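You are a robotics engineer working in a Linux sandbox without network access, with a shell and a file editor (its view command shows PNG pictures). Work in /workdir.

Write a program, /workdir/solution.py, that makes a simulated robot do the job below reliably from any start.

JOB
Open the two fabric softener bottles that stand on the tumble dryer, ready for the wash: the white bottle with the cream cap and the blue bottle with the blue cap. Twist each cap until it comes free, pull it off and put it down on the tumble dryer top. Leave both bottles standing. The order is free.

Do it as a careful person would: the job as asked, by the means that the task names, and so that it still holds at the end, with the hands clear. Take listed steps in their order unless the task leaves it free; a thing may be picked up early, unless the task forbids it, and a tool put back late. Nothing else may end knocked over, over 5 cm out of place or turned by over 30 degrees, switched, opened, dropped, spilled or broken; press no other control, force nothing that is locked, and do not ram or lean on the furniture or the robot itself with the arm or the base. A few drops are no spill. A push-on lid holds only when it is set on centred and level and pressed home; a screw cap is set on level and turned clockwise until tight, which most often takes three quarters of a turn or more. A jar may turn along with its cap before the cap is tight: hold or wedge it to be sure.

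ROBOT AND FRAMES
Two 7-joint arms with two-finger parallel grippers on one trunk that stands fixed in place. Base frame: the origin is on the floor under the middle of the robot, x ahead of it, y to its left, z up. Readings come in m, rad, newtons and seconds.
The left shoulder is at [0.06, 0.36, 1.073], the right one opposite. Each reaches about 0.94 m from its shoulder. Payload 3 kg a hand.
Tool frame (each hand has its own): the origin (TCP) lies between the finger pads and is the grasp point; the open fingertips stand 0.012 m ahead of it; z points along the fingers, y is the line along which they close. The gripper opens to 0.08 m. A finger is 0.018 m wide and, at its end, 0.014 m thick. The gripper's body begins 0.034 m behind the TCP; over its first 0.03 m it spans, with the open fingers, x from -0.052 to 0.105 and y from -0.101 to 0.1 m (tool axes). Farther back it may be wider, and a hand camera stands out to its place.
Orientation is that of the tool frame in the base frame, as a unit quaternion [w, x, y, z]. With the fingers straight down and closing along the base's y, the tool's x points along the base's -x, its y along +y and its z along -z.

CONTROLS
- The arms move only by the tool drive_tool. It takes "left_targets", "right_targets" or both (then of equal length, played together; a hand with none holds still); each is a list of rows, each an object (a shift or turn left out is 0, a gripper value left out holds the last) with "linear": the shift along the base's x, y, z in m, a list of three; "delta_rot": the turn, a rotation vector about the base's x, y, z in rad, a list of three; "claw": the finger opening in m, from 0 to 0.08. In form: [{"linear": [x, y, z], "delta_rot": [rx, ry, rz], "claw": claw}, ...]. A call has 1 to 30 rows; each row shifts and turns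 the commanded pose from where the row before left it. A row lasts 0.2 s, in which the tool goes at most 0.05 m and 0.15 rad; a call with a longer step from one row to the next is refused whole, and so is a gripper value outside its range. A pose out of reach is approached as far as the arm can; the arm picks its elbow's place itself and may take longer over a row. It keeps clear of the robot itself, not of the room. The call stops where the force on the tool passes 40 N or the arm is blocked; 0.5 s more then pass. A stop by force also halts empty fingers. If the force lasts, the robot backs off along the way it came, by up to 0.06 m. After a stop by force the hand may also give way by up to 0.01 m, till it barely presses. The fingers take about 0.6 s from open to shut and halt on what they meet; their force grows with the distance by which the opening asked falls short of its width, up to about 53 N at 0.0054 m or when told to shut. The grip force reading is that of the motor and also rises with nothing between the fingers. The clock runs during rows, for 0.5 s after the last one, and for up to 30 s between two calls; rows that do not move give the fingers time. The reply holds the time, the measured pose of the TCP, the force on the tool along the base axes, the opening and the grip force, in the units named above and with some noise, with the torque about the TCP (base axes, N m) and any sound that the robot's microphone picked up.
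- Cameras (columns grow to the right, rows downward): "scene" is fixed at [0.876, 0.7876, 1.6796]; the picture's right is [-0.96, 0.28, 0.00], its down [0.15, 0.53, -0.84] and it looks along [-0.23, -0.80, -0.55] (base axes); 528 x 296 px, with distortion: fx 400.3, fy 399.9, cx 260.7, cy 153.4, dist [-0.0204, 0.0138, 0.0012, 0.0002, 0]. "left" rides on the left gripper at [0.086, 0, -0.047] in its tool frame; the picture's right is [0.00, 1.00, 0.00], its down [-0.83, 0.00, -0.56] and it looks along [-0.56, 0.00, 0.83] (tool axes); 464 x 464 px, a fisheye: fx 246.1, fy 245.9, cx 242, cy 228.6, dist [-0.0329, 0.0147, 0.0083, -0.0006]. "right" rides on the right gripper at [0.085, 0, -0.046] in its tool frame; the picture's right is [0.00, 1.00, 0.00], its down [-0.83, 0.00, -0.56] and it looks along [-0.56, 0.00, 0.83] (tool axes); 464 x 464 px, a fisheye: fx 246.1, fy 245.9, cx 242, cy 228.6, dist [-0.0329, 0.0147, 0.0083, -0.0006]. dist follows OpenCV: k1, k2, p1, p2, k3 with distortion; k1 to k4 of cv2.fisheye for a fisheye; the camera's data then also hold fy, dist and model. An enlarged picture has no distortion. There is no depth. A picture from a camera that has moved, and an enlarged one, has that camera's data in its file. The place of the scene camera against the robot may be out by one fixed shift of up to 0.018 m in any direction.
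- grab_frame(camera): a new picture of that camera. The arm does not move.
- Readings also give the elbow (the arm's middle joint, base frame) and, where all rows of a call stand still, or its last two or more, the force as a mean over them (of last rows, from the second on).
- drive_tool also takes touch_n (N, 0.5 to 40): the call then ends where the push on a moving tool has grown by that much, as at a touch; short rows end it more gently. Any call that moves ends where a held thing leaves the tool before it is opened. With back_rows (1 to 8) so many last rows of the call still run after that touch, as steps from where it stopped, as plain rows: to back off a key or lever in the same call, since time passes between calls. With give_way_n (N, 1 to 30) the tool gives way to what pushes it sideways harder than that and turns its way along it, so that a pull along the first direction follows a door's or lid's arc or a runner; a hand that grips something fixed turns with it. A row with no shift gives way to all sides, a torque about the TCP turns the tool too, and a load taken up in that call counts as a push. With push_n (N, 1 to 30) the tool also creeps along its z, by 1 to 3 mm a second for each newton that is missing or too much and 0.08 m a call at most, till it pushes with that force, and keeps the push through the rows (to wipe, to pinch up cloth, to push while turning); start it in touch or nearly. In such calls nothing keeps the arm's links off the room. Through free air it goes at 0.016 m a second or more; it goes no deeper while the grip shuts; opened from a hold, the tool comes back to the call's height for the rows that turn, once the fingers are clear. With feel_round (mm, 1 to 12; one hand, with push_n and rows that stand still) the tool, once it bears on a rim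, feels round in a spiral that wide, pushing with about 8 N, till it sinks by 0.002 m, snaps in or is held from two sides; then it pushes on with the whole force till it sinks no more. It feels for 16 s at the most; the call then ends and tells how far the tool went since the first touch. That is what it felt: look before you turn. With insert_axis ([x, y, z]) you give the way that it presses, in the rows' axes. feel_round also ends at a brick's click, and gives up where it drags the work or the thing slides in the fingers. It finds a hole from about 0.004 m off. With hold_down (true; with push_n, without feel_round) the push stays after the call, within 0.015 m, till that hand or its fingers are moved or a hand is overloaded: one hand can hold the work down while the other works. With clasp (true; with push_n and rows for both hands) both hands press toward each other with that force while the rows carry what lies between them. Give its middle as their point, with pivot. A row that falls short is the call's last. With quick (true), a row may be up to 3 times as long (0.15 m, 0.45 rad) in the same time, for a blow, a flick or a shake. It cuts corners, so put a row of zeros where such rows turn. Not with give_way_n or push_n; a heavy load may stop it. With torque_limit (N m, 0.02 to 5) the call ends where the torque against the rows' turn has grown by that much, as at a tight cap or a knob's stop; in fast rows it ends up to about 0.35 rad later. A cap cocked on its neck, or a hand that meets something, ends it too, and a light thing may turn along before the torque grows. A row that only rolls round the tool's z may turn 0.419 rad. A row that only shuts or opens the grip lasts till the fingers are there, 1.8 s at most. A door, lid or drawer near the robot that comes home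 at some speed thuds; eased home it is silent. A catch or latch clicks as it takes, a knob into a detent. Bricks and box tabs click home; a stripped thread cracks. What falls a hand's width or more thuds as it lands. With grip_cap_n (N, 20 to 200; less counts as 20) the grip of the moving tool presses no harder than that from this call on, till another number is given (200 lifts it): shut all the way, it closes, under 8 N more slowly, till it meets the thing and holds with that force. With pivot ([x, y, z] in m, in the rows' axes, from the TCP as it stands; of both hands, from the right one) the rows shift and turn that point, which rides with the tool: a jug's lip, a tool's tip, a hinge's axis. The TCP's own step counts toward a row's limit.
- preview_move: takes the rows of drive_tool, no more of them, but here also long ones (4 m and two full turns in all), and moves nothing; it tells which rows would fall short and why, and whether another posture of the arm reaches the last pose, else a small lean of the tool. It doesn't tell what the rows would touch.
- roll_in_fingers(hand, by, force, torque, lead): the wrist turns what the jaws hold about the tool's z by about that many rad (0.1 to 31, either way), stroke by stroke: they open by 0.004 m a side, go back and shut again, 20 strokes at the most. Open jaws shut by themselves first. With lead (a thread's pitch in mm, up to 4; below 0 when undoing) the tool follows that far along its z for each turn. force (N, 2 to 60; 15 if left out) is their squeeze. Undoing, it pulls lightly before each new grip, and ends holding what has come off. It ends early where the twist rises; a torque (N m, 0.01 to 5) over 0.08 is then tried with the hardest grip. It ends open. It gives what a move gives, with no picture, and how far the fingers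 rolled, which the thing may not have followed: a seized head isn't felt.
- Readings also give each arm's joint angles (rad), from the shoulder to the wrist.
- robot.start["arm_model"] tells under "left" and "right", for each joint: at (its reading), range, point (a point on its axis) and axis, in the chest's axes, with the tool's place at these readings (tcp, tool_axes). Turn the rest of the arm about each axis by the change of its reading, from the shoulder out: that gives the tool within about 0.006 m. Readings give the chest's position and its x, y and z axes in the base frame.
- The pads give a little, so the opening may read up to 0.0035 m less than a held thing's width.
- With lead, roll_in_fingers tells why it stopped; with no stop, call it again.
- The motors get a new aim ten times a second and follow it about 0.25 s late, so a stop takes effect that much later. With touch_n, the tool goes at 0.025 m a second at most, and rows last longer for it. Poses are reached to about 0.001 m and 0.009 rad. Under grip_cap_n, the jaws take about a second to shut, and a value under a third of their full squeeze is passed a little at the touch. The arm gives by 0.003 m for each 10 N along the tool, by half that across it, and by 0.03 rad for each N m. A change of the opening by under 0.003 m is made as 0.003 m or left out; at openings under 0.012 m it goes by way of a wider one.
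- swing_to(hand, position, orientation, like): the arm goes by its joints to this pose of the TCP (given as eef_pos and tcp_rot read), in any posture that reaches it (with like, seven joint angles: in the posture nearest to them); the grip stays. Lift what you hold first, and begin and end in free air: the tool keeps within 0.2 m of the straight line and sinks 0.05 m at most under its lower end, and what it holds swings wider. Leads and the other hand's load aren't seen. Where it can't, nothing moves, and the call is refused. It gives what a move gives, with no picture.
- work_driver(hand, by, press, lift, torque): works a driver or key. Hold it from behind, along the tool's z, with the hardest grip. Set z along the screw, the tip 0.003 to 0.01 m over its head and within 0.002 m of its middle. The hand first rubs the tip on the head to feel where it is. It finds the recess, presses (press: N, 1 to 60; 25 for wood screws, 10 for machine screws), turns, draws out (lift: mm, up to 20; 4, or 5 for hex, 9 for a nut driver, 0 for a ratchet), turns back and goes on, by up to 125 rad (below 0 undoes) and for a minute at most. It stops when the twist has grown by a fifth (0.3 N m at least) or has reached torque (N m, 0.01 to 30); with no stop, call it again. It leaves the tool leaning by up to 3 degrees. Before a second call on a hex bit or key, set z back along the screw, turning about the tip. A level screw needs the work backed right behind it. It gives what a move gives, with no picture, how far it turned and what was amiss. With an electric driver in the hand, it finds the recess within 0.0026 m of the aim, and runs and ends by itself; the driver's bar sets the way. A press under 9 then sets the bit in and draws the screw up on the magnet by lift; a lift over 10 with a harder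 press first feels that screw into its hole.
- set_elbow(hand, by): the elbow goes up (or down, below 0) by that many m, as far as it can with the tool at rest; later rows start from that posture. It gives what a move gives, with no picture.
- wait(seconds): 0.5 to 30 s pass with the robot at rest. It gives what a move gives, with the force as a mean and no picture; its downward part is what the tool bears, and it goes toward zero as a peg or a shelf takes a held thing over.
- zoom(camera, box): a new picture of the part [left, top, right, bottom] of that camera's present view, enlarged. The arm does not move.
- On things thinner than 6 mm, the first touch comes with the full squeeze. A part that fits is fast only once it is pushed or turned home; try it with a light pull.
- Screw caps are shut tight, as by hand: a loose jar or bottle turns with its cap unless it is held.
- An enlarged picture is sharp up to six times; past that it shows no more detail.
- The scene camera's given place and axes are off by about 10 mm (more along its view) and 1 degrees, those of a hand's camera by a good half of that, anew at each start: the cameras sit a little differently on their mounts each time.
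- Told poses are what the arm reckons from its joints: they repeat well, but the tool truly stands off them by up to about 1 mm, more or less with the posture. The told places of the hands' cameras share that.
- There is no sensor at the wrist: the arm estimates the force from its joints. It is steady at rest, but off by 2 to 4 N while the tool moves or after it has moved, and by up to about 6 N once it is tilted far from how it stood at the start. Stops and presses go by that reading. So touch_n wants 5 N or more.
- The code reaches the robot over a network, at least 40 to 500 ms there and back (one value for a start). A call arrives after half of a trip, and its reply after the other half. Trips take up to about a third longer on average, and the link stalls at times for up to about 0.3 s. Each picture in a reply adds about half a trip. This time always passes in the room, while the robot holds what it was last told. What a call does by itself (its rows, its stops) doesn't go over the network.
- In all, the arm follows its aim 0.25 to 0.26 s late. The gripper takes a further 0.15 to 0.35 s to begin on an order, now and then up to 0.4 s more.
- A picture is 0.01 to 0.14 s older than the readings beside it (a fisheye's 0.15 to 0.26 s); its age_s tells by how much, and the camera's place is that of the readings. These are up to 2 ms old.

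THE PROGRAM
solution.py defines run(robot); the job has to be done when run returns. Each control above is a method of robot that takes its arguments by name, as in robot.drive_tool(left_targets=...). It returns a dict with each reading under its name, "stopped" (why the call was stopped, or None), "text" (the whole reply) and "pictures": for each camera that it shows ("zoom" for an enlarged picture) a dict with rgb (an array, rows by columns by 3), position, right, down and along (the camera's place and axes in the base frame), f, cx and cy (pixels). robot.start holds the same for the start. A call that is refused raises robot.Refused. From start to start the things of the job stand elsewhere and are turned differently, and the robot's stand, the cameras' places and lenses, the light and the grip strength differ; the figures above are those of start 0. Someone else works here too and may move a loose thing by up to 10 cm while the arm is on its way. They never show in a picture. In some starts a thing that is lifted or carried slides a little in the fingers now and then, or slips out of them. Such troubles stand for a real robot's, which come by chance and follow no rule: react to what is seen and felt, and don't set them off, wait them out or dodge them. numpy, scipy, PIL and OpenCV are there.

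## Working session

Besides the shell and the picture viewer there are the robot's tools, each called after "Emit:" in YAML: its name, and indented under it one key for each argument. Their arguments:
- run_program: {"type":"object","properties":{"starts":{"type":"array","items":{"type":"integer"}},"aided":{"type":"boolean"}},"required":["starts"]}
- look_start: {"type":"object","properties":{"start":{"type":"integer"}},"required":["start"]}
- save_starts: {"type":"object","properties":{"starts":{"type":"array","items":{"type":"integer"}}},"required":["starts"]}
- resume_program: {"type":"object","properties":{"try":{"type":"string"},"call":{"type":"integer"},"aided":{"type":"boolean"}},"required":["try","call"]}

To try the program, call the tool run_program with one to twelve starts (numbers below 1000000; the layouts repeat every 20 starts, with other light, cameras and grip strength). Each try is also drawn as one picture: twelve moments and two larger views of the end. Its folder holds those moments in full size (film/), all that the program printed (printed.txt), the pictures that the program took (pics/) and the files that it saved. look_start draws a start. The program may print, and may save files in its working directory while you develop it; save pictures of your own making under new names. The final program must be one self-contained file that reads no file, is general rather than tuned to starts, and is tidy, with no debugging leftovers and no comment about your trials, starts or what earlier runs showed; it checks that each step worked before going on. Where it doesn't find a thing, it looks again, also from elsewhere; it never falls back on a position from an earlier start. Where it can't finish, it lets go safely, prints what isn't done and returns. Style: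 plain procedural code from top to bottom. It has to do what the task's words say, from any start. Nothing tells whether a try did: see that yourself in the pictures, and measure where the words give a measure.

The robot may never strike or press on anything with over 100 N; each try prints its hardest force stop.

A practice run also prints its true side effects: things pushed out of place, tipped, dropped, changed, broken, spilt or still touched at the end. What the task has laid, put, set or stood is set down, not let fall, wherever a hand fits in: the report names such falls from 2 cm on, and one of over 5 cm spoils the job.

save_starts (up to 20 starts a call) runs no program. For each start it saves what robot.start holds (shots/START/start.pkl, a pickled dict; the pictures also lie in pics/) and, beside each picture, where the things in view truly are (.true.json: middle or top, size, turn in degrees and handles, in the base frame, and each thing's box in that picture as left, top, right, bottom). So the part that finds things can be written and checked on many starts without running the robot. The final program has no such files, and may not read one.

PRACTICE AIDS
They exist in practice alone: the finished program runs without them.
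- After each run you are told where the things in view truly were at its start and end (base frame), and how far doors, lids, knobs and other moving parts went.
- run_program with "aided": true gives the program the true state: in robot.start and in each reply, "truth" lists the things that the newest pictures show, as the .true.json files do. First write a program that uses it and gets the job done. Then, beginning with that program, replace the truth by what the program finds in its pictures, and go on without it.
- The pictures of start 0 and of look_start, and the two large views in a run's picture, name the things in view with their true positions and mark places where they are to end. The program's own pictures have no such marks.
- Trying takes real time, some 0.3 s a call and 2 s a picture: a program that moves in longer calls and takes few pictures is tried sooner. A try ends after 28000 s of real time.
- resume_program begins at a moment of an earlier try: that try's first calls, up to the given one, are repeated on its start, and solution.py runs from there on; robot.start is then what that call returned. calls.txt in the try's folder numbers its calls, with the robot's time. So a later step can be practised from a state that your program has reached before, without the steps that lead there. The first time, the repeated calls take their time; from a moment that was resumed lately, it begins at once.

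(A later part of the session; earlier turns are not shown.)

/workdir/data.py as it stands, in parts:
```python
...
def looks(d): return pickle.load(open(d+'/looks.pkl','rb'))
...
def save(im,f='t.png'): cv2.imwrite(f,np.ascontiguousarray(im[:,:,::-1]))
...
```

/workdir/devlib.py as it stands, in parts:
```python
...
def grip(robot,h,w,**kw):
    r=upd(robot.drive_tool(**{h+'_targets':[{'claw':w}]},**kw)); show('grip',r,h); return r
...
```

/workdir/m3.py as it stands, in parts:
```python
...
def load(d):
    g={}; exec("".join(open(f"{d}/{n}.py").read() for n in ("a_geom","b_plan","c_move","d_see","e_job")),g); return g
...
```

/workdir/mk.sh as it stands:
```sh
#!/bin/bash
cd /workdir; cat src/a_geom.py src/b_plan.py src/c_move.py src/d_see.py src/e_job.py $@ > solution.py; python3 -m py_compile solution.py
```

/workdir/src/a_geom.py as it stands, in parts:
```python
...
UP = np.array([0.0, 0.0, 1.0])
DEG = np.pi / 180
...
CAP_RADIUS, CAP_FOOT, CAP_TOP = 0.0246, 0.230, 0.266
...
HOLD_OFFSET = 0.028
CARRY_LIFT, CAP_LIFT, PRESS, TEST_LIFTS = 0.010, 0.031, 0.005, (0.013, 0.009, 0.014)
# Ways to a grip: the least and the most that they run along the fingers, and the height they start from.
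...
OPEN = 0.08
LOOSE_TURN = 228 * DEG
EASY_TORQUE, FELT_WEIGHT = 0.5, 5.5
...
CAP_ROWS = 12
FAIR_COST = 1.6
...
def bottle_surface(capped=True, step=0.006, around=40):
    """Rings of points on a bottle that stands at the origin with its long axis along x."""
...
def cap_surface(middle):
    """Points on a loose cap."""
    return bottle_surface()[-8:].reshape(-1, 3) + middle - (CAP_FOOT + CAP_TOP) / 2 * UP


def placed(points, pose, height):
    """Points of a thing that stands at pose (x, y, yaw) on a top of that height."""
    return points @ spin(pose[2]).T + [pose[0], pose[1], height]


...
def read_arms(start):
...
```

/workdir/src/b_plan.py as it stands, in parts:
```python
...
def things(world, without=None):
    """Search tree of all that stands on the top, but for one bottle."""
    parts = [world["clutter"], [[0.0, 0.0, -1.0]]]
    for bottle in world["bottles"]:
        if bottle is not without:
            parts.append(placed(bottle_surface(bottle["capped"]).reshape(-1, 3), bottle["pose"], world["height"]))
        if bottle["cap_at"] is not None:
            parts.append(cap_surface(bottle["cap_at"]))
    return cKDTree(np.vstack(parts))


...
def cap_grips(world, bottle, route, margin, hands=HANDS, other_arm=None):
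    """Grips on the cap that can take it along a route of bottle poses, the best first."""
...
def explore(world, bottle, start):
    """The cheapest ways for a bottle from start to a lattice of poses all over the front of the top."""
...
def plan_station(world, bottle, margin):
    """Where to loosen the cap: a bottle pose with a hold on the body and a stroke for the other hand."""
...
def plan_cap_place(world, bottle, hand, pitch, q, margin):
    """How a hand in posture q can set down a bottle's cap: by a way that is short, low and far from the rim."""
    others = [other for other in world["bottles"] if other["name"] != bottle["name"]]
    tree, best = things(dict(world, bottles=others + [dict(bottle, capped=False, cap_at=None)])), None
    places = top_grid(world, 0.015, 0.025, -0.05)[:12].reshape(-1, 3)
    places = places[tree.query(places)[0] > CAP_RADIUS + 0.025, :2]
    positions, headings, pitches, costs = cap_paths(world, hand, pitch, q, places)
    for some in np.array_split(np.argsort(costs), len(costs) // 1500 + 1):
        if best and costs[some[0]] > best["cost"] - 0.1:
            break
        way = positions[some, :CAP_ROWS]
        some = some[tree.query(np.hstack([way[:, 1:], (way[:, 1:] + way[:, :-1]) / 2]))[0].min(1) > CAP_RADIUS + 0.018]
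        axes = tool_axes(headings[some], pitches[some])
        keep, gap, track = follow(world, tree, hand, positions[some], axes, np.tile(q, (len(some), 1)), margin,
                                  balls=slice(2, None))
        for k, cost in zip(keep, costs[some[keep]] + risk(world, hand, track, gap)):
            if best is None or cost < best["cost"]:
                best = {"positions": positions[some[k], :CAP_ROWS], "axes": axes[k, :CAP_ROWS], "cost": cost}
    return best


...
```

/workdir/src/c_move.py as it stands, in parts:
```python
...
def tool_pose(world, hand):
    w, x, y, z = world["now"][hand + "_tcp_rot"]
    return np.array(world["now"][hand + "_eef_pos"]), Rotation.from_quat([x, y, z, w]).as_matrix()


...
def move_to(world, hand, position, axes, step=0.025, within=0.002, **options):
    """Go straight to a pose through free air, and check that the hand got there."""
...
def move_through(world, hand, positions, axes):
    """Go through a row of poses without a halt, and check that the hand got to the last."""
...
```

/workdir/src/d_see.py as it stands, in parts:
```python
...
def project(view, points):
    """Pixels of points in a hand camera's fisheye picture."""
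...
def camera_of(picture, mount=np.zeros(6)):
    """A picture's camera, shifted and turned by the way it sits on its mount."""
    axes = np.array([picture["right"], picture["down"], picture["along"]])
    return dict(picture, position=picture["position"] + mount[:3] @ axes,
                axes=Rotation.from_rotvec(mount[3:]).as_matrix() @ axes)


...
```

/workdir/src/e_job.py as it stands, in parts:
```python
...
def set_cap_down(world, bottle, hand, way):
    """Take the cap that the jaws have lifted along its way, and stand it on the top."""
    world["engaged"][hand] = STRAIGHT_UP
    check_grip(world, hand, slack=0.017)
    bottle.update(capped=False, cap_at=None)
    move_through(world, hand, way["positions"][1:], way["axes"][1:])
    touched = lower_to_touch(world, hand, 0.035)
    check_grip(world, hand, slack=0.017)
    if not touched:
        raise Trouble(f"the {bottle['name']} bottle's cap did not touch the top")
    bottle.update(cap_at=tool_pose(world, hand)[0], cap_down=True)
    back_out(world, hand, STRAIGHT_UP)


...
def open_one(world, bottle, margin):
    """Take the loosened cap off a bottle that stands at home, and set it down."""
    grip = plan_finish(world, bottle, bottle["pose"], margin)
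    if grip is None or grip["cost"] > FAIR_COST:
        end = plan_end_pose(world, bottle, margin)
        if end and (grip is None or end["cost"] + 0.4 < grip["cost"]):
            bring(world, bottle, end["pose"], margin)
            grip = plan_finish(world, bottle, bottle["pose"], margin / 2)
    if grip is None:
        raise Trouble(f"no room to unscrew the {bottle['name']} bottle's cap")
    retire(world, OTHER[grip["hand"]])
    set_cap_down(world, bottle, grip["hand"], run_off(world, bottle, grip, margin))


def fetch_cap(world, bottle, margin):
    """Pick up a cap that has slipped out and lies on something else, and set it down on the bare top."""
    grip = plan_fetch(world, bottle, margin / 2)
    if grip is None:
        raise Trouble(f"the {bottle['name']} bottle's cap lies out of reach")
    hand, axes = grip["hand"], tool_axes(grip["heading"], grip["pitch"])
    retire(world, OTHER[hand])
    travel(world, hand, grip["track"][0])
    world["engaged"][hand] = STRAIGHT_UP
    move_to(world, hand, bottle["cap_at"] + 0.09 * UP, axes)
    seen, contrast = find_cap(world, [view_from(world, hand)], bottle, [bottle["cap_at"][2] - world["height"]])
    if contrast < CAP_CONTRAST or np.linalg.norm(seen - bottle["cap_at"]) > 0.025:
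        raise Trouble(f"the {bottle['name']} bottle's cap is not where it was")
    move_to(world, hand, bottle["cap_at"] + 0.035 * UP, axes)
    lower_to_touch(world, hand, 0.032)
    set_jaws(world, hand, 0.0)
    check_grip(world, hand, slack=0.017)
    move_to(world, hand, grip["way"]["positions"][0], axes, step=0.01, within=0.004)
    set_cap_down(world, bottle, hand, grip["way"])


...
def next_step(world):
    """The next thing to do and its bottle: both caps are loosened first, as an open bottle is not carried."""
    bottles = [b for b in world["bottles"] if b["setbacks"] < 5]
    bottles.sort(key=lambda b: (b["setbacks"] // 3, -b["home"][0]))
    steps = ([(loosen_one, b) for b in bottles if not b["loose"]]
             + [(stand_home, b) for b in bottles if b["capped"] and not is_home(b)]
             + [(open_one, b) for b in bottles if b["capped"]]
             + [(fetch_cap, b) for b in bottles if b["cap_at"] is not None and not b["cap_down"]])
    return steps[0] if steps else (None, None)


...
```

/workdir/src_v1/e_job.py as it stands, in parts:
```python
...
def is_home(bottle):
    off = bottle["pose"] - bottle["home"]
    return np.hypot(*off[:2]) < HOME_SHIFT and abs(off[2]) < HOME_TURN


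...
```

View /workdir/runs/023_start125/film.png

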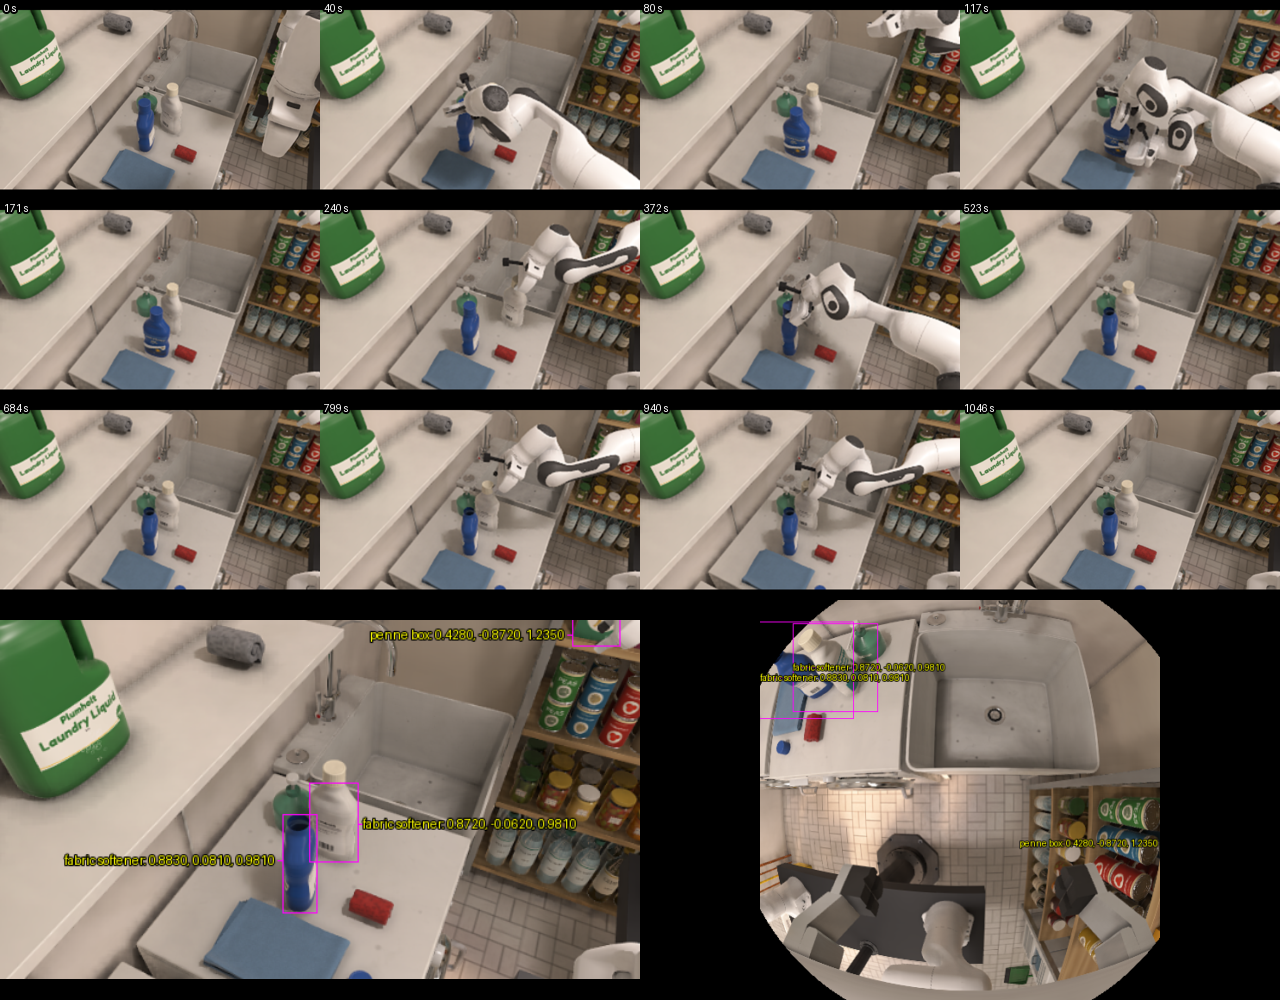

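```bash
cd /workdir && f=runs/023_start125/log.txt; sed -n "150,205p" $f | sed 's/ q \[[^]]*\]//' | cut -c1-150 | grep -v swing; echo ...; sed -n "263,348p" $f | sed 's/ q \[[^]]*\]//' | grep -v swing | cut -c1-170
```

```text
246.0 STEP loosen ['white']
254.3 FIT #26 n1 white [ 0.763 -0.137  2.879] capped 1 off [-4.   2.7  0. ] q 2.30
257.6   drive12 left [0.6728, -0.1116, 0.972] F [-1.6, -3.9, 2.7] T [0.17, 0.19, 0.56] w 0.0797  
257.6 FIT #27 n1 white [ 0.764 -0.138  2.879] capped 1 off [ 1.4 -0.7  0. ] q 1.64
261.1   drive3 left [0.7359, -0.1298, 0.972] F [-1.7, -1.5, 1.1] T [0.2, 0.02, 0.41] w 0.0797  
262.9   drive1 left [0.7358, -0.1295, 0.9721] F [-1.3, -2.0, 1.5] T [0.01, 0.04, 0.2] w 0.0588  
267.6 FIT #28 n1 white [ 0.768 -0.138  2.879] capped 1 off [ 5.3 -1.3  0. ] q 2.20
269.9   drive3 right [0.7594, -0.1295, 1.153] F [0.3, -1.3, 0.5] T [0.25, 0.11, 0.04] w 0.0801  
269.9 FIT #29 n1 white [ 0.767 -0.137  2.879] capped 1 off [-0.7  0.7  0. ] q 2.53
272.9   drive3 right [0.7669, -0.1373, 1.1007] F [0.5, -1.0, 1.4] T [0.17, 0.22, 0.15] w 0.0801  
274.6   drive1 right [0.7669, -0.1374, 1.1012] F [-0.4, -2.0, 2.4] T [0.17, 0.03, 0.1] w 0.0488  
278.7   drive17 right [0.7667, -0.1374, 1.1019] F [-1.1, 0.3, 4.4] T [0.1, -0.08, -0.01] w 0.0488  
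280.0   drive1 right [0.7669, -0.1374, 1.1004] F [-1.7, -0.4, 1.3] T [0.11, -0.14, 0.12] w 0.0797  
282.7   drive10 right [0.7674, -0.1368, 1.1007] F [0.0, -1.8, 4.0] T [0.28, 0.05, -0.01] w 0.0797  
284.6   drive1 right [0.7674, -0.1373, 1.1007] F [0.2, -1.5, 3.5] T [0.26, 0.13, -0.01] w 0.0495  
286.9   drive8 right [0.7672, -0.1373, 1.1015] F [0.6, -2.5, 1.7] T [0.27, 0.11, -0.02] w 0.0495  
288.1   drive1 right [0.767, -0.1369, 1.1011] F [-0.4, -1.8, 1.3] T [0.26, 0.1, -0.03] w 0.0796  
290.8   drive10 right [0.7671, -0.1371, 1.1014] F [2.0, -2.0, 1.6] T [0.35, 0.18, 0.06] w 0.0796  
292.7   drive1 right [0.7671, -0.1371, 1.1015] F [1.6, -1.7, 0.9] T [0.29, 0.1, 0.05] w 0.0498  
294.9   drive8 right [0.7667, -0.1375, 1.1024] F [-0.2, -3.4, 6.0] T [0.25, -0.02, -0.08] w 0.0498  
296.2   drive1 right [0.7674, -0.137, 1.1008] F [-0.1, -3.2, 1.7] T [0.41, -0.01, 0.12] w 0.0797  
298.8   drive10 right [0.7668, -0.1374, 1.1012] F [-2.0, -2.2, 2.1] T [0.41, -0.11, 0.04] w 0.0797  
300.8   drive1 right [0.7666, -0.1371, 1.101] F [-2.9, -2.7, 3.4] T [0.5, -0.19, 0.01] w 0.0495  
303.1   drive8 right [0.7666, -0.1378, 1.1015] F [-2.0, -1.7, 1.5] T [0.28, -0.01, -0.08] w 0.0495  
304.3   drive1 right [0.7676, -0.1372, 1.1014] F [-1.5, -1.7, 0.2] T [0.27, -0.11, -0.08] w 0.0801  
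305.7   drive4 right [0.7549, -0.1402, 1.1545] F [0.0, -0.2, 1.8] T [0.05, 0.06, -0.08] w 0.0801  
306.8   drive2 right [0.7449, -0.1447, 1.2003] F [-1.3, -3.2, 1.9] T [0.36, -0.03, 0.01] w 0.0801  
312.1   drive1 left [0.7356, -0.1296, 0.9721] F [0.8, -1.3, 2.4] T [0.04, 0.06, 0.24] w 0.0797  
313.7   drive5 left [0.6726, -0.1125, 0.9719] F [-0.2, -1.9, 3.6] T [0.26, 0.29, 0.35] w 0.0797  
316.4   drive10 left [0.6733, -0.1127, 1.2] F [0.4, -2.9, 1.8] T [0.05, 0.26, 0.37] w 0.0797  
316.4 FIT #30 n1 white [ 0.764 -0.135  2.879] capped 1 off [-3.3  2.   0. ] q 2.47
321.7 STEP stand_home ['white']
324.2 STEP carry ['white']
327.2 FIT #31 n1 white [ 0.767 -0.138  2.948] capped 1 off [ 2.7 -2.7  4. ] q 2.24
329.7   drive4 right [0.7365, -0.1465, 1.145] F [0.1, -2.0, 2.1] T [0.21, -0.05, 0.24] w 0.0801  
329.7 FIT #32 n1 white [ 0.767 -0.138  2.879] capped 1 off [ 0. -0. -2.] q 2.15
332.8   drive3 right [0.767, -0.1386, 1.1001] F [0.8, -0.4, 4.0] T [0.09, 0.19, 0.24] w 0.0801  
334.7   drive1 right [0.767, -0.1384, 1.0996] F [1.7, -0.2, 4.0] T [0.09, 0.22, 0.19] w 0.0495  
336.1   drive3 right [0.7669, -0.1379, 1.1101] F [0.2, -1.1, -7.0] T [0.12, 0.11, 0.08] w 0.0495  
341.2   drive15 right [0.8463, -0.0568, 1.1088] F [1.2, -1.4, -5.9] T [0.39, 0.2, 0.18] w 0.0495  
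343.1   drive6 right [0.8465, -0.0578, 1.0998] F [0.8, -2.8, -4.8] T [0.48, 0.08, 0.27] w 0.0495  
344.3   drive1 right [0.8463, -0.0572, 1.0992] F [0.0, -1.0, 3.0] T [0.15, 0.04, 0.18] w 0.0801  
345.7   drive4 right [0.815, -0.0591, 1.1441] F [1.0, -2.4, 0.8] T [0.31, -0.01, 0.22] w 0.0801  
347.0   drive3 right [0.7754, -0.0606, 1.1997] F [0.1, -0.9, 4.5] T [0.22, 0.25, 0.09] w 0.0801  
347.0 FIT #33 n1 white [ 0.846 -0.061  2.634] capped 1 off [-0.7 -2.7  0. ] q 2.31
...
440.1 STEP survey []
455.3 FIT #43 n6 blue [0.882 0.082 1.92 ] capped 1 off [12.5 -6.2  2. ] q 1.41
455.3 FIT #43 n6 blue [0.882 0.082 1.937] capped 0 off [ 1.3  1.7 12. ] q 2.36
455.3 FIT #43 n6 white [ 0.868 -0.062  2.548] capped 1 off [-0.1  0.1  2. ] q 1.96
455.3 FIT #43 n6 white [ 0.868 -0.058  2.546] capped 0 off [21.7  1.8 -4. ] q 1.25
455.3 CAP blue [0.676 0.238 0.87 ] 0.49 expected [0.675 0.235 0.865]
455.3 STEP open_one ['white']
465.1 STEP run_off ['white']
469.7 FIT #44 n1 white [ 0.868 -0.062  2.548] capped 1 off [ 0. -0.  0.] q 2.32
471.4   drive4 right [0.8372, -0.0568, 1.1445] F [0.5, -1.2, 2.2] T [0.13, 0.11, 0.21] w 0.0797  
471.4 FIT #45 n1 white [ 0.868 -0.062  2.548] capped 1 off [ 0.  -0.7  0. ] q 2.68
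474.5   drive3 right [0.8667, -0.0629, 1.1005] F [2.0, -2.4, 2.4] T [0.34, 0.27, 0.35] w 0.0797  
476.4   drive1 right [0.8667, -0.0627, 1.1004] F [2.7, -1.7, 1.6] T [0.29, 0.26, 0.33] w 0.0493  
477.5   drive2 right [0.8666, -0.0628, 1.1003] F [4.4, -2.3, 9.2] T [0.14, 0.59, 0.32] w 0.0493  
479.1   drive5 right [0.8665, -0.062, 1.1004] F [0.7, -2.0, 9.1] T [0.06, 0.44, 0.18] w 0.0493  
482.1   drive5 right [0.8674, -0.0627, 1.1082] F [0.0, 0.3, 0.6] T [0.03, -0.07, -0.04] w 0.0495  
483.6   drive4 right [0.8669, -0.0622, 1.1175] F [-0.5, -0.1, 2.7] T [-0.05, -0.12, 0.04] w 0.0495  
485.2   drive5 right [0.8671, -0.0624, 1.1313] F [0.2, 0.3, 2.9] T [-0.04, 0.05, -0.02] w 0.0495  
485.2 STEP set_cap_down ['white']
487.3   drive18 right [0.7895, -0.0524, 1.1284] F [-0.6, -1.2, 4.6] T [-0.19, 0.13, 0.12] w 0.0496 stopped in row 8 (right hand): the force on the tool passed its limit a
487.3 TROUBLE set_cap_down the right hand was stopped: stopped in row 8 (right hand): the force on the tool passed its limit at 57 N (the readings are from after the stop
487.3 TROUBLE open_one the right hand was stopped: stopped in row 8 (right hand): the force on the tool passed its limit at 57 N (the readings are from after the stop); t
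487.3 STEP let_go []
488.4   drive30 right [0.7906, -0.0522, 1.1286] F [0.1, -1.3, 5.9] T [-0.3, 0.09, 0.03] w 0.0496 stopped in row 2 (right hand): the force on the tool changed by as much a
489.6   drive1 right [0.7901, -0.052, 1.1283] F [0.1, -2.1, 1.8] T [0.16, -0.06, 0.17] w 0.0797  
490.7   drive2 right [0.79, -0.0515, 1.1604] F [1.7, -3.3, 2.7] T [0.38, 0.23, 0.18] w 0.0797  
497.8 STEP survey []
514.4 FIT #51 n6 blue [0.866 0.078 1.571] capped 1 off [  9.5   0.1 -18. ] q 1.00
514.4 FIT #51 n6 blue [0.881 0.082 1.937] capped 0 off [-0.8  0.2  0. ] q 2.39
514.4 FIT #51 n6 white [ 0.865 -0.059  0.   ] capped 1 off [0.2 0.  0. ] q 1.83
514.4 FIT #51 n6 white [ 0.872 -0.063  2.478] capped 0 off [ 4. -1. -4.] q 0.58
514.4 CAP blue [0.676 0.238 0.87 ] 0.50 expected [0.676 0.238 0.87 ]
514.4 STEP stand_home ['white']
523.1 STEP carry ['white']
527.5 FIT #52 n1 white [ 0.866 -0.06   3.142] capped 1 off [ 1.3 -1.3  0. ] q 2.46
529.4   drive4 right [0.8371, -0.0711, 1.1452] F [0.4, -1.2, 3.9] T [0.17, 0.18, 0.18] w 0.0797  
529.4 FIT #53 n1 white [ 0.866 -0.06   3.107] capped 1 off [ 0. -0. -2.] q 1.89
532.5   drive3 right [0.8657, -0.0607, 1.1006] F [-0.2, -0.4, 3.8] T [0.02, 0.09, 0.02] w 0.0797  
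534.2   drive1 right [0.8657, -0.0606, 1.1004] F [-0.1, -0.8, 3.4] T [0.01, 0.08, 0.08] w 0.0486  
535.5   drive3 right [0.8664, -0.0606, 1.1106] F [-1.0, -1.4, 3.2] T [0.11, -0.01, 0.17] w 0.0486  
537.4   drive6 right [0.8664, -0.0605, 1.1003] F [0.1, -1.7, 4.0] T [0.21, 0.11, 0.3] w 0.0486  
538.6   drive1 right [0.8663, -0.0602, 1.0991] F [0.0, -3.0, 3.1] T [0.35, 0.05, 0.35] w 0.0796  
540.0   drive4 right [0.8367, -0.072, 1.1447] F [-0.2, -2.4, 2.4] T [0.27, 0.0, 0.19] w 0.0796  
541.3   drive3 right [0.7998, -0.0859, 1.1996] F [1.1, -0.9, 2.3] T [0.07, 0.13, 0.19] w 0.0796  
541.3 FIT #54 n1 white [ 0.867 -0.061  3.158] capped 1 off [ 0.7 -0.   2. ] q 2.30
542.6 STEP carry ['white']
543.6 FIT #55 n1 white [ 0.867 -0.061  3.141] capped 1 off [ 0. -0.  0.] q 2.39
545.5   drive4 right [0.8371, -0.0713, 1.145] F [-1.6, -1.8, 1.9] T [0.21, -0.21, 0.16] w 0.0796  
545.5 FIT #56 n1 white [ 0.868 -0.061  3.141] capped 1 off [ 0.7 -0.   0. ] q 1.76
548.6   drive3 right [0.8681, -0.0607, 1.1002] F [1.3, -1.8, 1.2] T [0.13, 0.01, 0.21] w 0.0796  
550.6   drive1 right [0.868, -0.0602, 1.1002] F [0.5, -1.5, 1.2] T [0.11, -0.02, 0.24] w 0.0486  
551.8   drive3 right [0.8681, -0.0611, 1.1099] F [-1.7, -1.8, 2.9] T [0.11, -0.1, 0.17] w 0.0485  
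553.6   drive6 right [0.8678, -0.0604, 1.1003] F [-0.7, -0.6, 4.4] T [0.17, -0.11, 0.08] w 0.0485  
554.9   drive1 right [0.8677, -0.0605, 1.0992] F [0.9, -1.3, 1.7] T [0.19, 0.04, 0.13] w 0.0796  
556.3   drive4 right [0.8385, -0.0722, 1.1433] F [-0.8, 0.4, 2.8] T [0.05, -0.06, -0.02] w 0.0796  
558.3   drive3 right [0.8026, -0.0843, 1.2012] F [0.4, -1.3, 2.8] T [0.14, 0.03, 0.11] w 0.0796  
558.3 FIT #57 n1 white [ 0.866 -0.061  3.141] capped 1 off [-1.4 -0.7  0. ] q 2.26
```

```bash
cd /workdir && cat > v1.py <<'EOF'
import pickle, sys, numpy as np
from PIL import Image, ImageDraw
D=pickle.load(open(sys.argv[1]+"/looks.pkl","rb"))
ids=[int(a) for a in sys.argv[2:]]
o=Image.new("RGB",(464*3,380*((len(ids)+2)//3)))
for k,i in enumerate(ids):
    t=Image.fromarray(D["looks"][i]["pic"]["rgb"][:380]); ImageDraw.Draw(t).text((3,3),"%d t=%s"%(i,D["looks"][i]["now"]["time_s"]),fill=(255,0,0)); o.paste(t,(464*(k%3),380*(k//3)))
o.save("t.png")
EOF
python v1.py runs/023_start125 36 37 43 45 52 53
```

```text
(no output)
```

View /workdir/t.png

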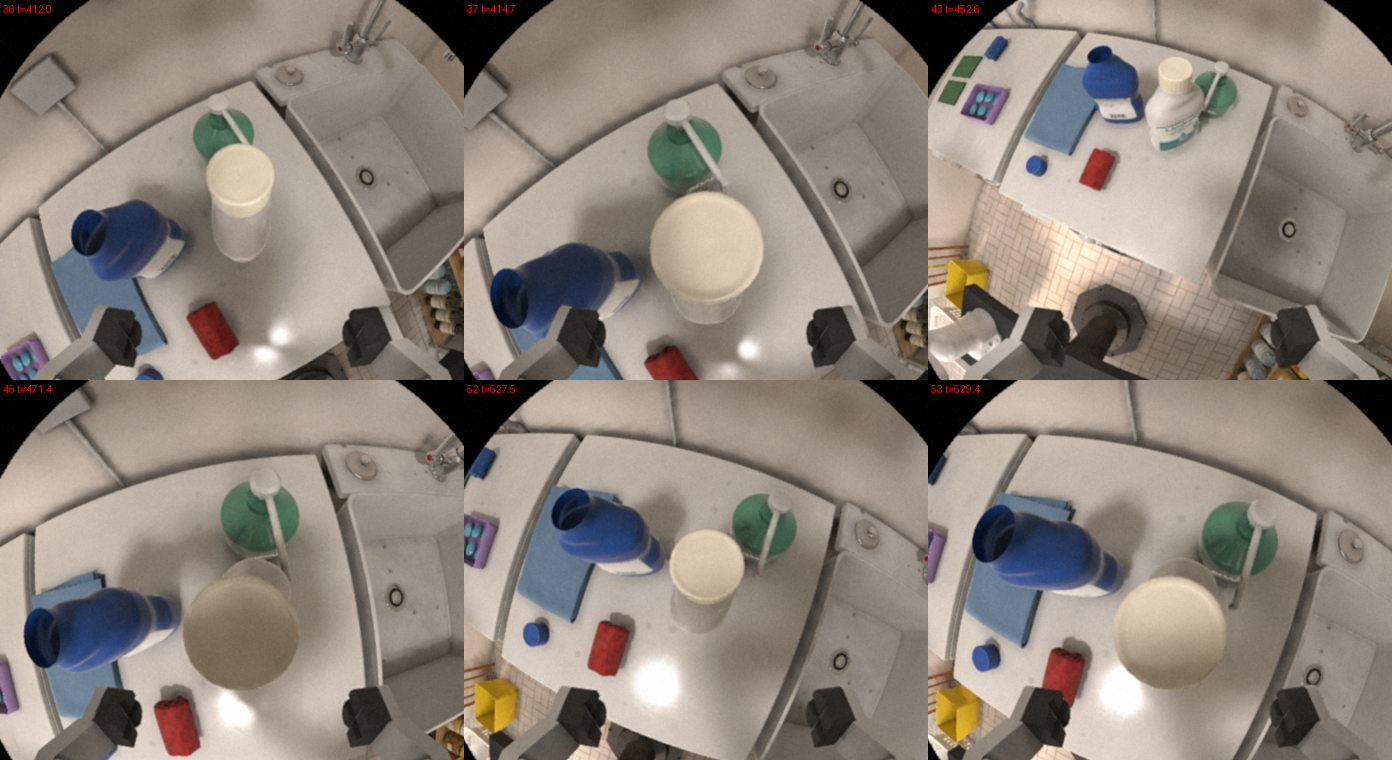

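```bash
cd /workdir && cat > v2.py <<'EOF'
import pickle, sys, numpy as np
from PIL import Image, ImageDraw
exec("".join(open(f"src/{n}.py").read() for n in ("a_geom","b_plan","c_move","d_see","e_job")))
D=pickle.load(open("runs/023_start125/looks.pkl","rb"))
tiles=[]
for i in (36,37,38,39,42,45):
    l=D["looks"][i]; v=camera_of(l["pic"],l["world"]["mounts"][l["camera"]])
    c=project(v,np.array([0.883,0.081,1.09])); S=5; h=45
    x0,y0=int(c[0]-h),int(c[1]-h)
    t=Image.fromarray(v["rgb"]).crop((x0,y0,x0+2*h,y0+2*h)).resize((2*h*S,2*h*S),Image.BICUBIC).point(lambda p:255*(p/255)**.6); d=ImageDraw.Draw(t)
    a=np.linspace(0,6.3,40)
    for z,col in ((0.235,"red"),(0.25,"yellow"),(0.262,"lime")):
        p=(project(v,np.c_[0.883+0.022*np.cos(a),0.081+0.022*np.sin(a),0*a+.85+z])+.5-[x0,y0])*S
        d.line([tuple(q) for q in p],fill=col)
    tiles.append(t)
o=Image.new("RGB",(1350,900))
for k,t in enumerate(tiles): o.paste(t,(450*(k%3),450*(k//3)))
o.save("t.png")
EOF
python v2.py
```

```text
(no output)
```

View /workdir/t.png

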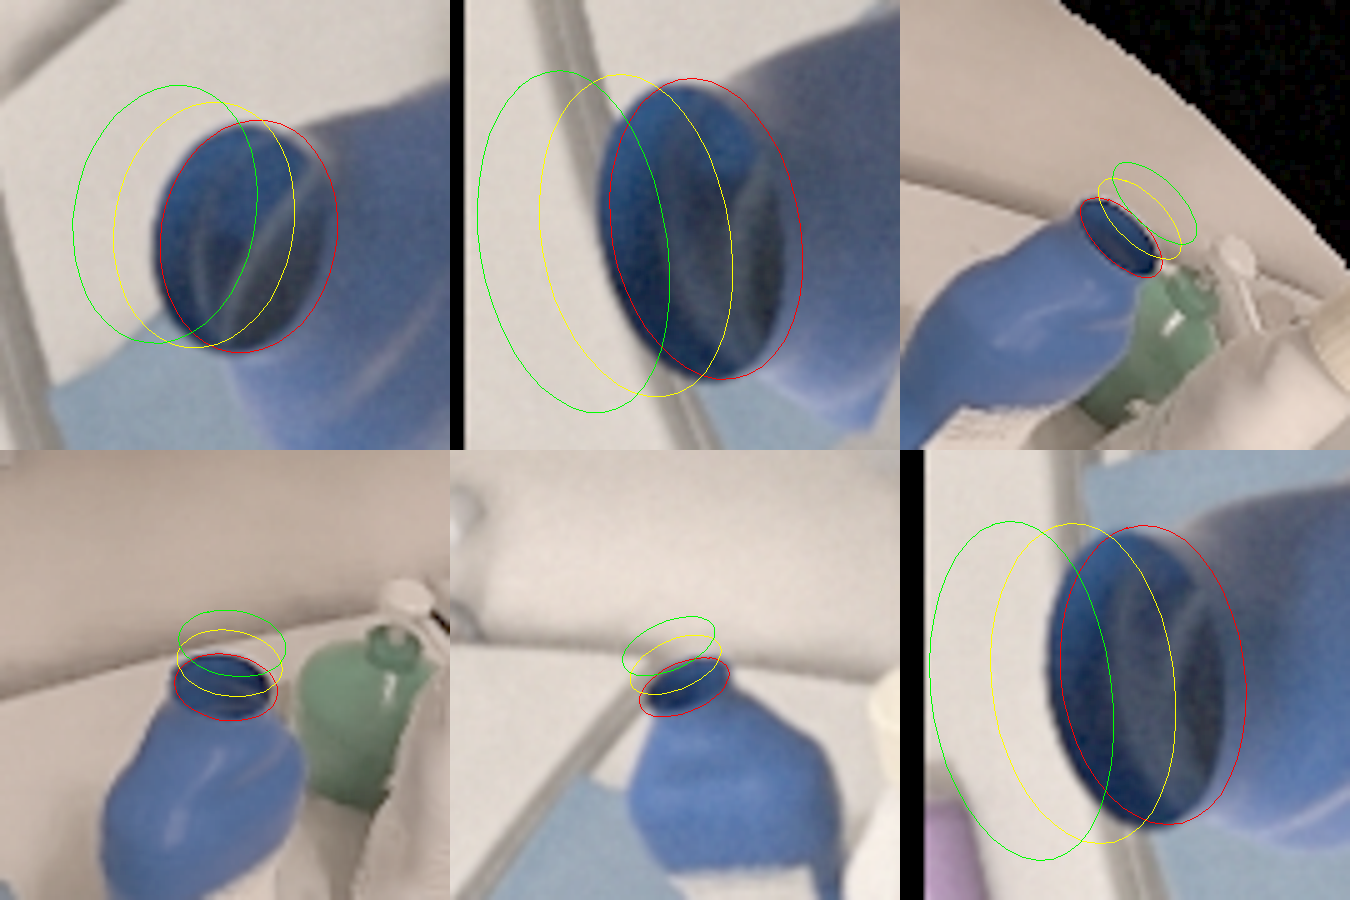

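```bash
cd /workdir && python - <<'EOF'
def sub(f, old, new):
    s=open(f).read(); assert s.count(old)==1,(f,old,s.count(old)); open(f,"w").write(s.replace(old,new))
sub("src/a_geom.py","0.010, 0.031, 0.005, (0.013, 0.009, 0.014)","0.010, 0.050, 0.005, (0.013, 0.009, 0.014)")
sub("src/a_geom.py","LOOSE_TURN = 228 * DEG","LOOSE_TURN, FREE_TURN = 228 * DEG, 260 * DEG")
sub("src/b_plan.py",'placed(bottle_surface(bottle["capped"]).reshape(-1, 3), bottle["pose"], world["height"]))\n        if bottle["cap_at"]','placed(bottle_surface().reshape(-1, 3), bottle["pose"], world["height"]))\n        if bottle["cap_at"]')
sub("src/b_plan.py","[dict(bottle, capped=False, cap_at=None)]","[dict(bottle, cap_at=None)]")
sub("src/b_plan.py",'''        way = positions[some, :CAP_ROWS]
        some = some[tree.query(np.hstack([way[:, 1:], (way[:, 1:] + way[:, :-1]) / 2]))[0].min(1) > CAP_RADIUS + 0.018]
''','''        way = positions[some, :CAP_ROWS]
        feet = np.hstack([way[:, 1:], (way[:, 1:] + way[:, :-1]) / 2])[:, :, None] + cap_surface(-0.002 * UP)[:40:5]
        some = some[tree.query(feet, distance_upper_bound=0.02)[0].min((1, 2)) > 0.012]
''')
sub("src/e_job.py",'''    move_through(world, hand, way["positions"][1:], way["axes"][1:])
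''','''    move_to(world, hand, np.r_[tool_pose(world, hand)[0][:2], way["positions"][0, 2]], tool_pose(world, hand)[1],
            step=0.01, within=0.003)
    move_through(world, hand, way["positions"][1:], way["axes"][1:])
''')
sub("src/e_job.py",'''    move_to(world, hand, grip["way"]["positions"][0], axes, step=0.01, within=0.004)
''','')
sub("src/e_job.py",'''    if grip is None or grip["cost"] > FAIR_COST:
        end = plan_end_pose''','''    if bottle["turned"] < FREE_TURN and (grip is None or grip["cost"] > FAIR_COST):
        end = plan_end_pose''')
sub("src/e_job.py",'''if b["capped"] and not is_home(b)]''','''if b["capped"] and b["turned"] < FREE_TURN and not is_home(b)]''')
EOF
for s in 116 118; do echo == $s; grep -A2 "STEP set_cap_down" runs/023_start$s/log.txt | cut -c1-150; grep " n6 " runs/023_start$s/log.txt; done; grep "STEP\|TROUBLE\| n6 " runs/023_start132/log.txt | head -30
cat > q2.py <<'EOF'
import pickle, sys, time, numpy as np
exec("".join(open(f"src/{n}.py").read() for n in ("a_geom","b_plan","c_move","d_see","e_job")))
np.set_printoptions(precision=3,suppress=True)
for d in ("017_start112","023_start132"):
    D=pickle.load(open(f"runs/{d}/looks.pkl","rb"))
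    w=dict(D["looks"][6]["world"]); w["arms"]=read_arms(D["start"])
    b=[b for b in w["bottles"] if b["name"]=="blue"][0]
    print(d,w["front"],w["right"],b["pose"],len(w["clutter"]))
    for m in (0.015,0.01,0.0075,0.005,0.0025):
        g=cap_grips(w,b,b["pose"][None],m); print(m,len(g),[(x["hand"][0],int(x["pitch"]/DEG+.5),int(x["heading"]/DEG)) for x in g[:8]])
    ways=explore(w,b,b["pose"]); print("gap home",ways["gaps"][ways["origin"]], "cheap nodes", (ways["costs"]<0.63).sum())
    for m in (0.01,0.005):
        t=time.time(); s=plan_station(w,b,m); print(m,s and (s["hold"]["pose"],s["cost"]),time.time()-t)
EOF
python q2.py
```

```text
== 116
395.5 STEP set_cap_down ['blue']
399.8   drive18 right [0.6786, 0.1336, 0.8908] F [5.9, 1.8, -1.1] T [-0.02, -0.07, -0.1] w 0.0487 q [1.27, 0.96, -0.73, 1.57, -0.57, 0.24, -1.63]  
403.8   drive18 right [0.6791, 0.1341, 0.8657] F [3.2, 1.2, -0.7] T [0.02, -0.18, -0.31] w 0.0487 q [1.25, 1.0, -0.72, 1.54, -0.57, 0.22, -1.6] stoppe
--
431.2 STEP set_cap_down ['white']
435.6   drive18 right [0.6275, 0.0081, 0.8894] F [3.0, -0.1, -0.5] T [-0.02, -0.07, 0.03] w 0.049 q [0.57, 0.56, 0.04, 1.79, -0.34, 0.71, -1.83]  
439.4   drive18 right [0.6278, 0.0088, 0.8668] F [2.9, 2.3, -0.3] T [-0.21, 0.06, -0.13] w 0.049 q [0.57, 0.6, 0.03, 1.79, -0.35, 0.67, -1.81] stopped
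29.7 FIT #5 n6 blue [ 0.929 -0.013  0.733] capped 1 off [0.1 0.3 6. ] q 2.35
29.7 FIT #5 n6 white [ 0.74  -0.185  2.758] capped 1 off [ 0.1 -0.1  2. ] q 1.99
465.0 FIT #34 n6 blue [ 0.891 -0.01   0.733] capped 1 off [1.7 0.  6. ] q 1.32
465.0 FIT #34 n6 blue [ 0.912 -0.001  0.765] capped 0 off [5.8 1.5 4. ] q 2.14
465.0 FIT #34 n6 white [ 0.596 -0.117  2.304] capped 1 off [  8.3  -1.1 -24. ] q 0.33
465.0 FIT #34 n6 white [ 0.738 -0.184  2.81 ] capped 0 off [-2.1  0.4  4. ] q 0.94
== 118
291.3 STEP set_cap_down ['white']
295.5   drive18 right [0.6268, -0.2349, 0.8901] F [0.2, -0.2, 0.5] T [-0.06, 0.02, 0.2] w 0.0498 q [0.14, 0.3, 0.07, 2.28, -0.03, 0.34, -3.13]  
299.3   drive18 right [0.6277, -0.2347, 0.8666] F [0.3, -0.1, 0.9] T [-0.16, -0.04, 0.15] w 0.0498 q [0.14, 0.35, 0.07, 2.27, -0.04, 0.29, -3.12] stop
--
326.7 STEP set_cap_down ['blue']
331.0   drive18 left [0.628, 0.0404, 0.8906] F [-1.0, -1.9, -2.0] T [0.11, -0.29, 0.08] w 0.0492 q [0.52, 0.49, 0.08, 1.94, -1.02, 0.7, -1.23]  
334.6   drive18 left [0.6279, 0.0405, 0.8672] F [-1.1, -0.8, -1.3] T [-0.06, -0.12, -0.02] w 0.0492 q [0.52, 0.54, 0.07, 1.93, -1.05, 0.68, -1.18] sto
26.8 FIT #5 n6 blue [0.626 0.143 0.524] capped 1 off [ 0.  -0.3 -6. ] q 2.23
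26.8 FIT #5 n6 white [ 0.708 -0.081  0.489] capped 1 off [ 0.1 -0.2  4. ] q 1.72
357.7 FIT #34 n6 blue [0.647 0.164 0.454] capped 1 off [  4.2   3.5 -10. ] q 1.25
357.7 FIT #34 n6 blue [0.651 0.168 0.418] capped 0 off [6.6 4.  4. ] q 2.23
357.7 FIT #34 n6 white [ 0.583 -0.008  1.536] capped 1 off [-4.6  5.3 -8. ] q 0.43
357.7 FIT #34 n6 white [ 0.714 -0.082  0.4  ] capped 0 off [6.2 2.8 0. ] q 0.87
0.0 STEP let_go []
13.2 STEP survey []
28.7 FIT #5 n6 blue [0.952 0.059 0.908] capped 1 off [0.4 0.3 4. ] q 2.50
28.7 FIT #5 n6 white [ 0.838 -0.126  2.199] capped 1 off [-0.5  0.2  6. ] q 1.77
28.7 STEP loosen_one ['blue']
28.7 TROUBLE loosen_one no place to hold the blue bottle
28.7 STEP let_go []
61.3 STEP survey []
77.1 FIT #11 n6 blue [0.951 0.058 0.873] capped 1 off [0.3 0.  2. ] q 2.48
77.1 FIT #11 n6 white [ 0.838 -0.127  2.234] capped 1 off [-0.1 -0.1  8. ] q 1.85
77.1 STEP loosen_one ['blue']
77.1 TROUBLE loosen_one no place to hold the blue bottle
77.1 STEP let_go []
109.6 STEP survey []
126.1 FIT #17 n6 blue [0.951 0.061 0.908] capped 1 off [0.2 0.6 4. ] q 2.60
126.1 FIT #17 n6 white [ 0.838 -0.125  2.164] capped 1 off [ 0.1 -0.1 -8. ] q 1.76
126.1 STEP loosen_one ['blue']
135.6 STEP carry ['blue']
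165.8 STEP loosen ['blue']
241.1 STEP stand_home ['blue']
263.4 STEP carry ['blue']
292.3 STEP loosen_one ['white']
302.1 STEP carry ['white']
325.7 STEP loosen ['white']
399.9 STEP stand_home ['white']
403.7 STEP carry ['white']
423.8 STEP open_one ['blue']
458.6 STEP run_off ['blue']
490.8 STEP set_cap_down ['blue']
502.8 STEP open_one ['white']
017_start112 0.5820000000000002 -0.23199999999999973 [0.951 0.063 0.908] 4195
0.015 3 [('l', 28, -18), ('l', 28, -8), ('l', 28, -28)]
0.01 3 [('l', 28, -18), ('l', 28, -8), ('l', 28, -28)]
0.0075 3 [('l', 28, -18), ('l', 28, -8), ('l', 28, -28)]
0.005 3 [('l', 28, -18), ('l', 28, -8), ('l', 28, -28)]
0.0025 3 [('l', 28, -18), ('l', 28, -8), ('l', 28, -28)]
gap home 0.03807066075568597 cheap nodes 4123
0.01 (array([ 0.731, -0.037,  0.035]), np.float64(1.0143113482561597)) 6.483110189437866
0.005 (array([ 0.731, -0.037,  0.035]), np.float64(1.0143113229514287)) 7.12426233291626
023_start132 0.5780000000000002 -0.23599999999999974 [0.952 0.059 0.908] 4075
0.015 0 []
0.01 0 []
0.0075 0 []
0.005 0 []
0.0025 0 []
gap home 0.040740848737856036 cheap nodes 4391
0.01 None 11.25319504737854
0.005 None 12.25418996810913
```

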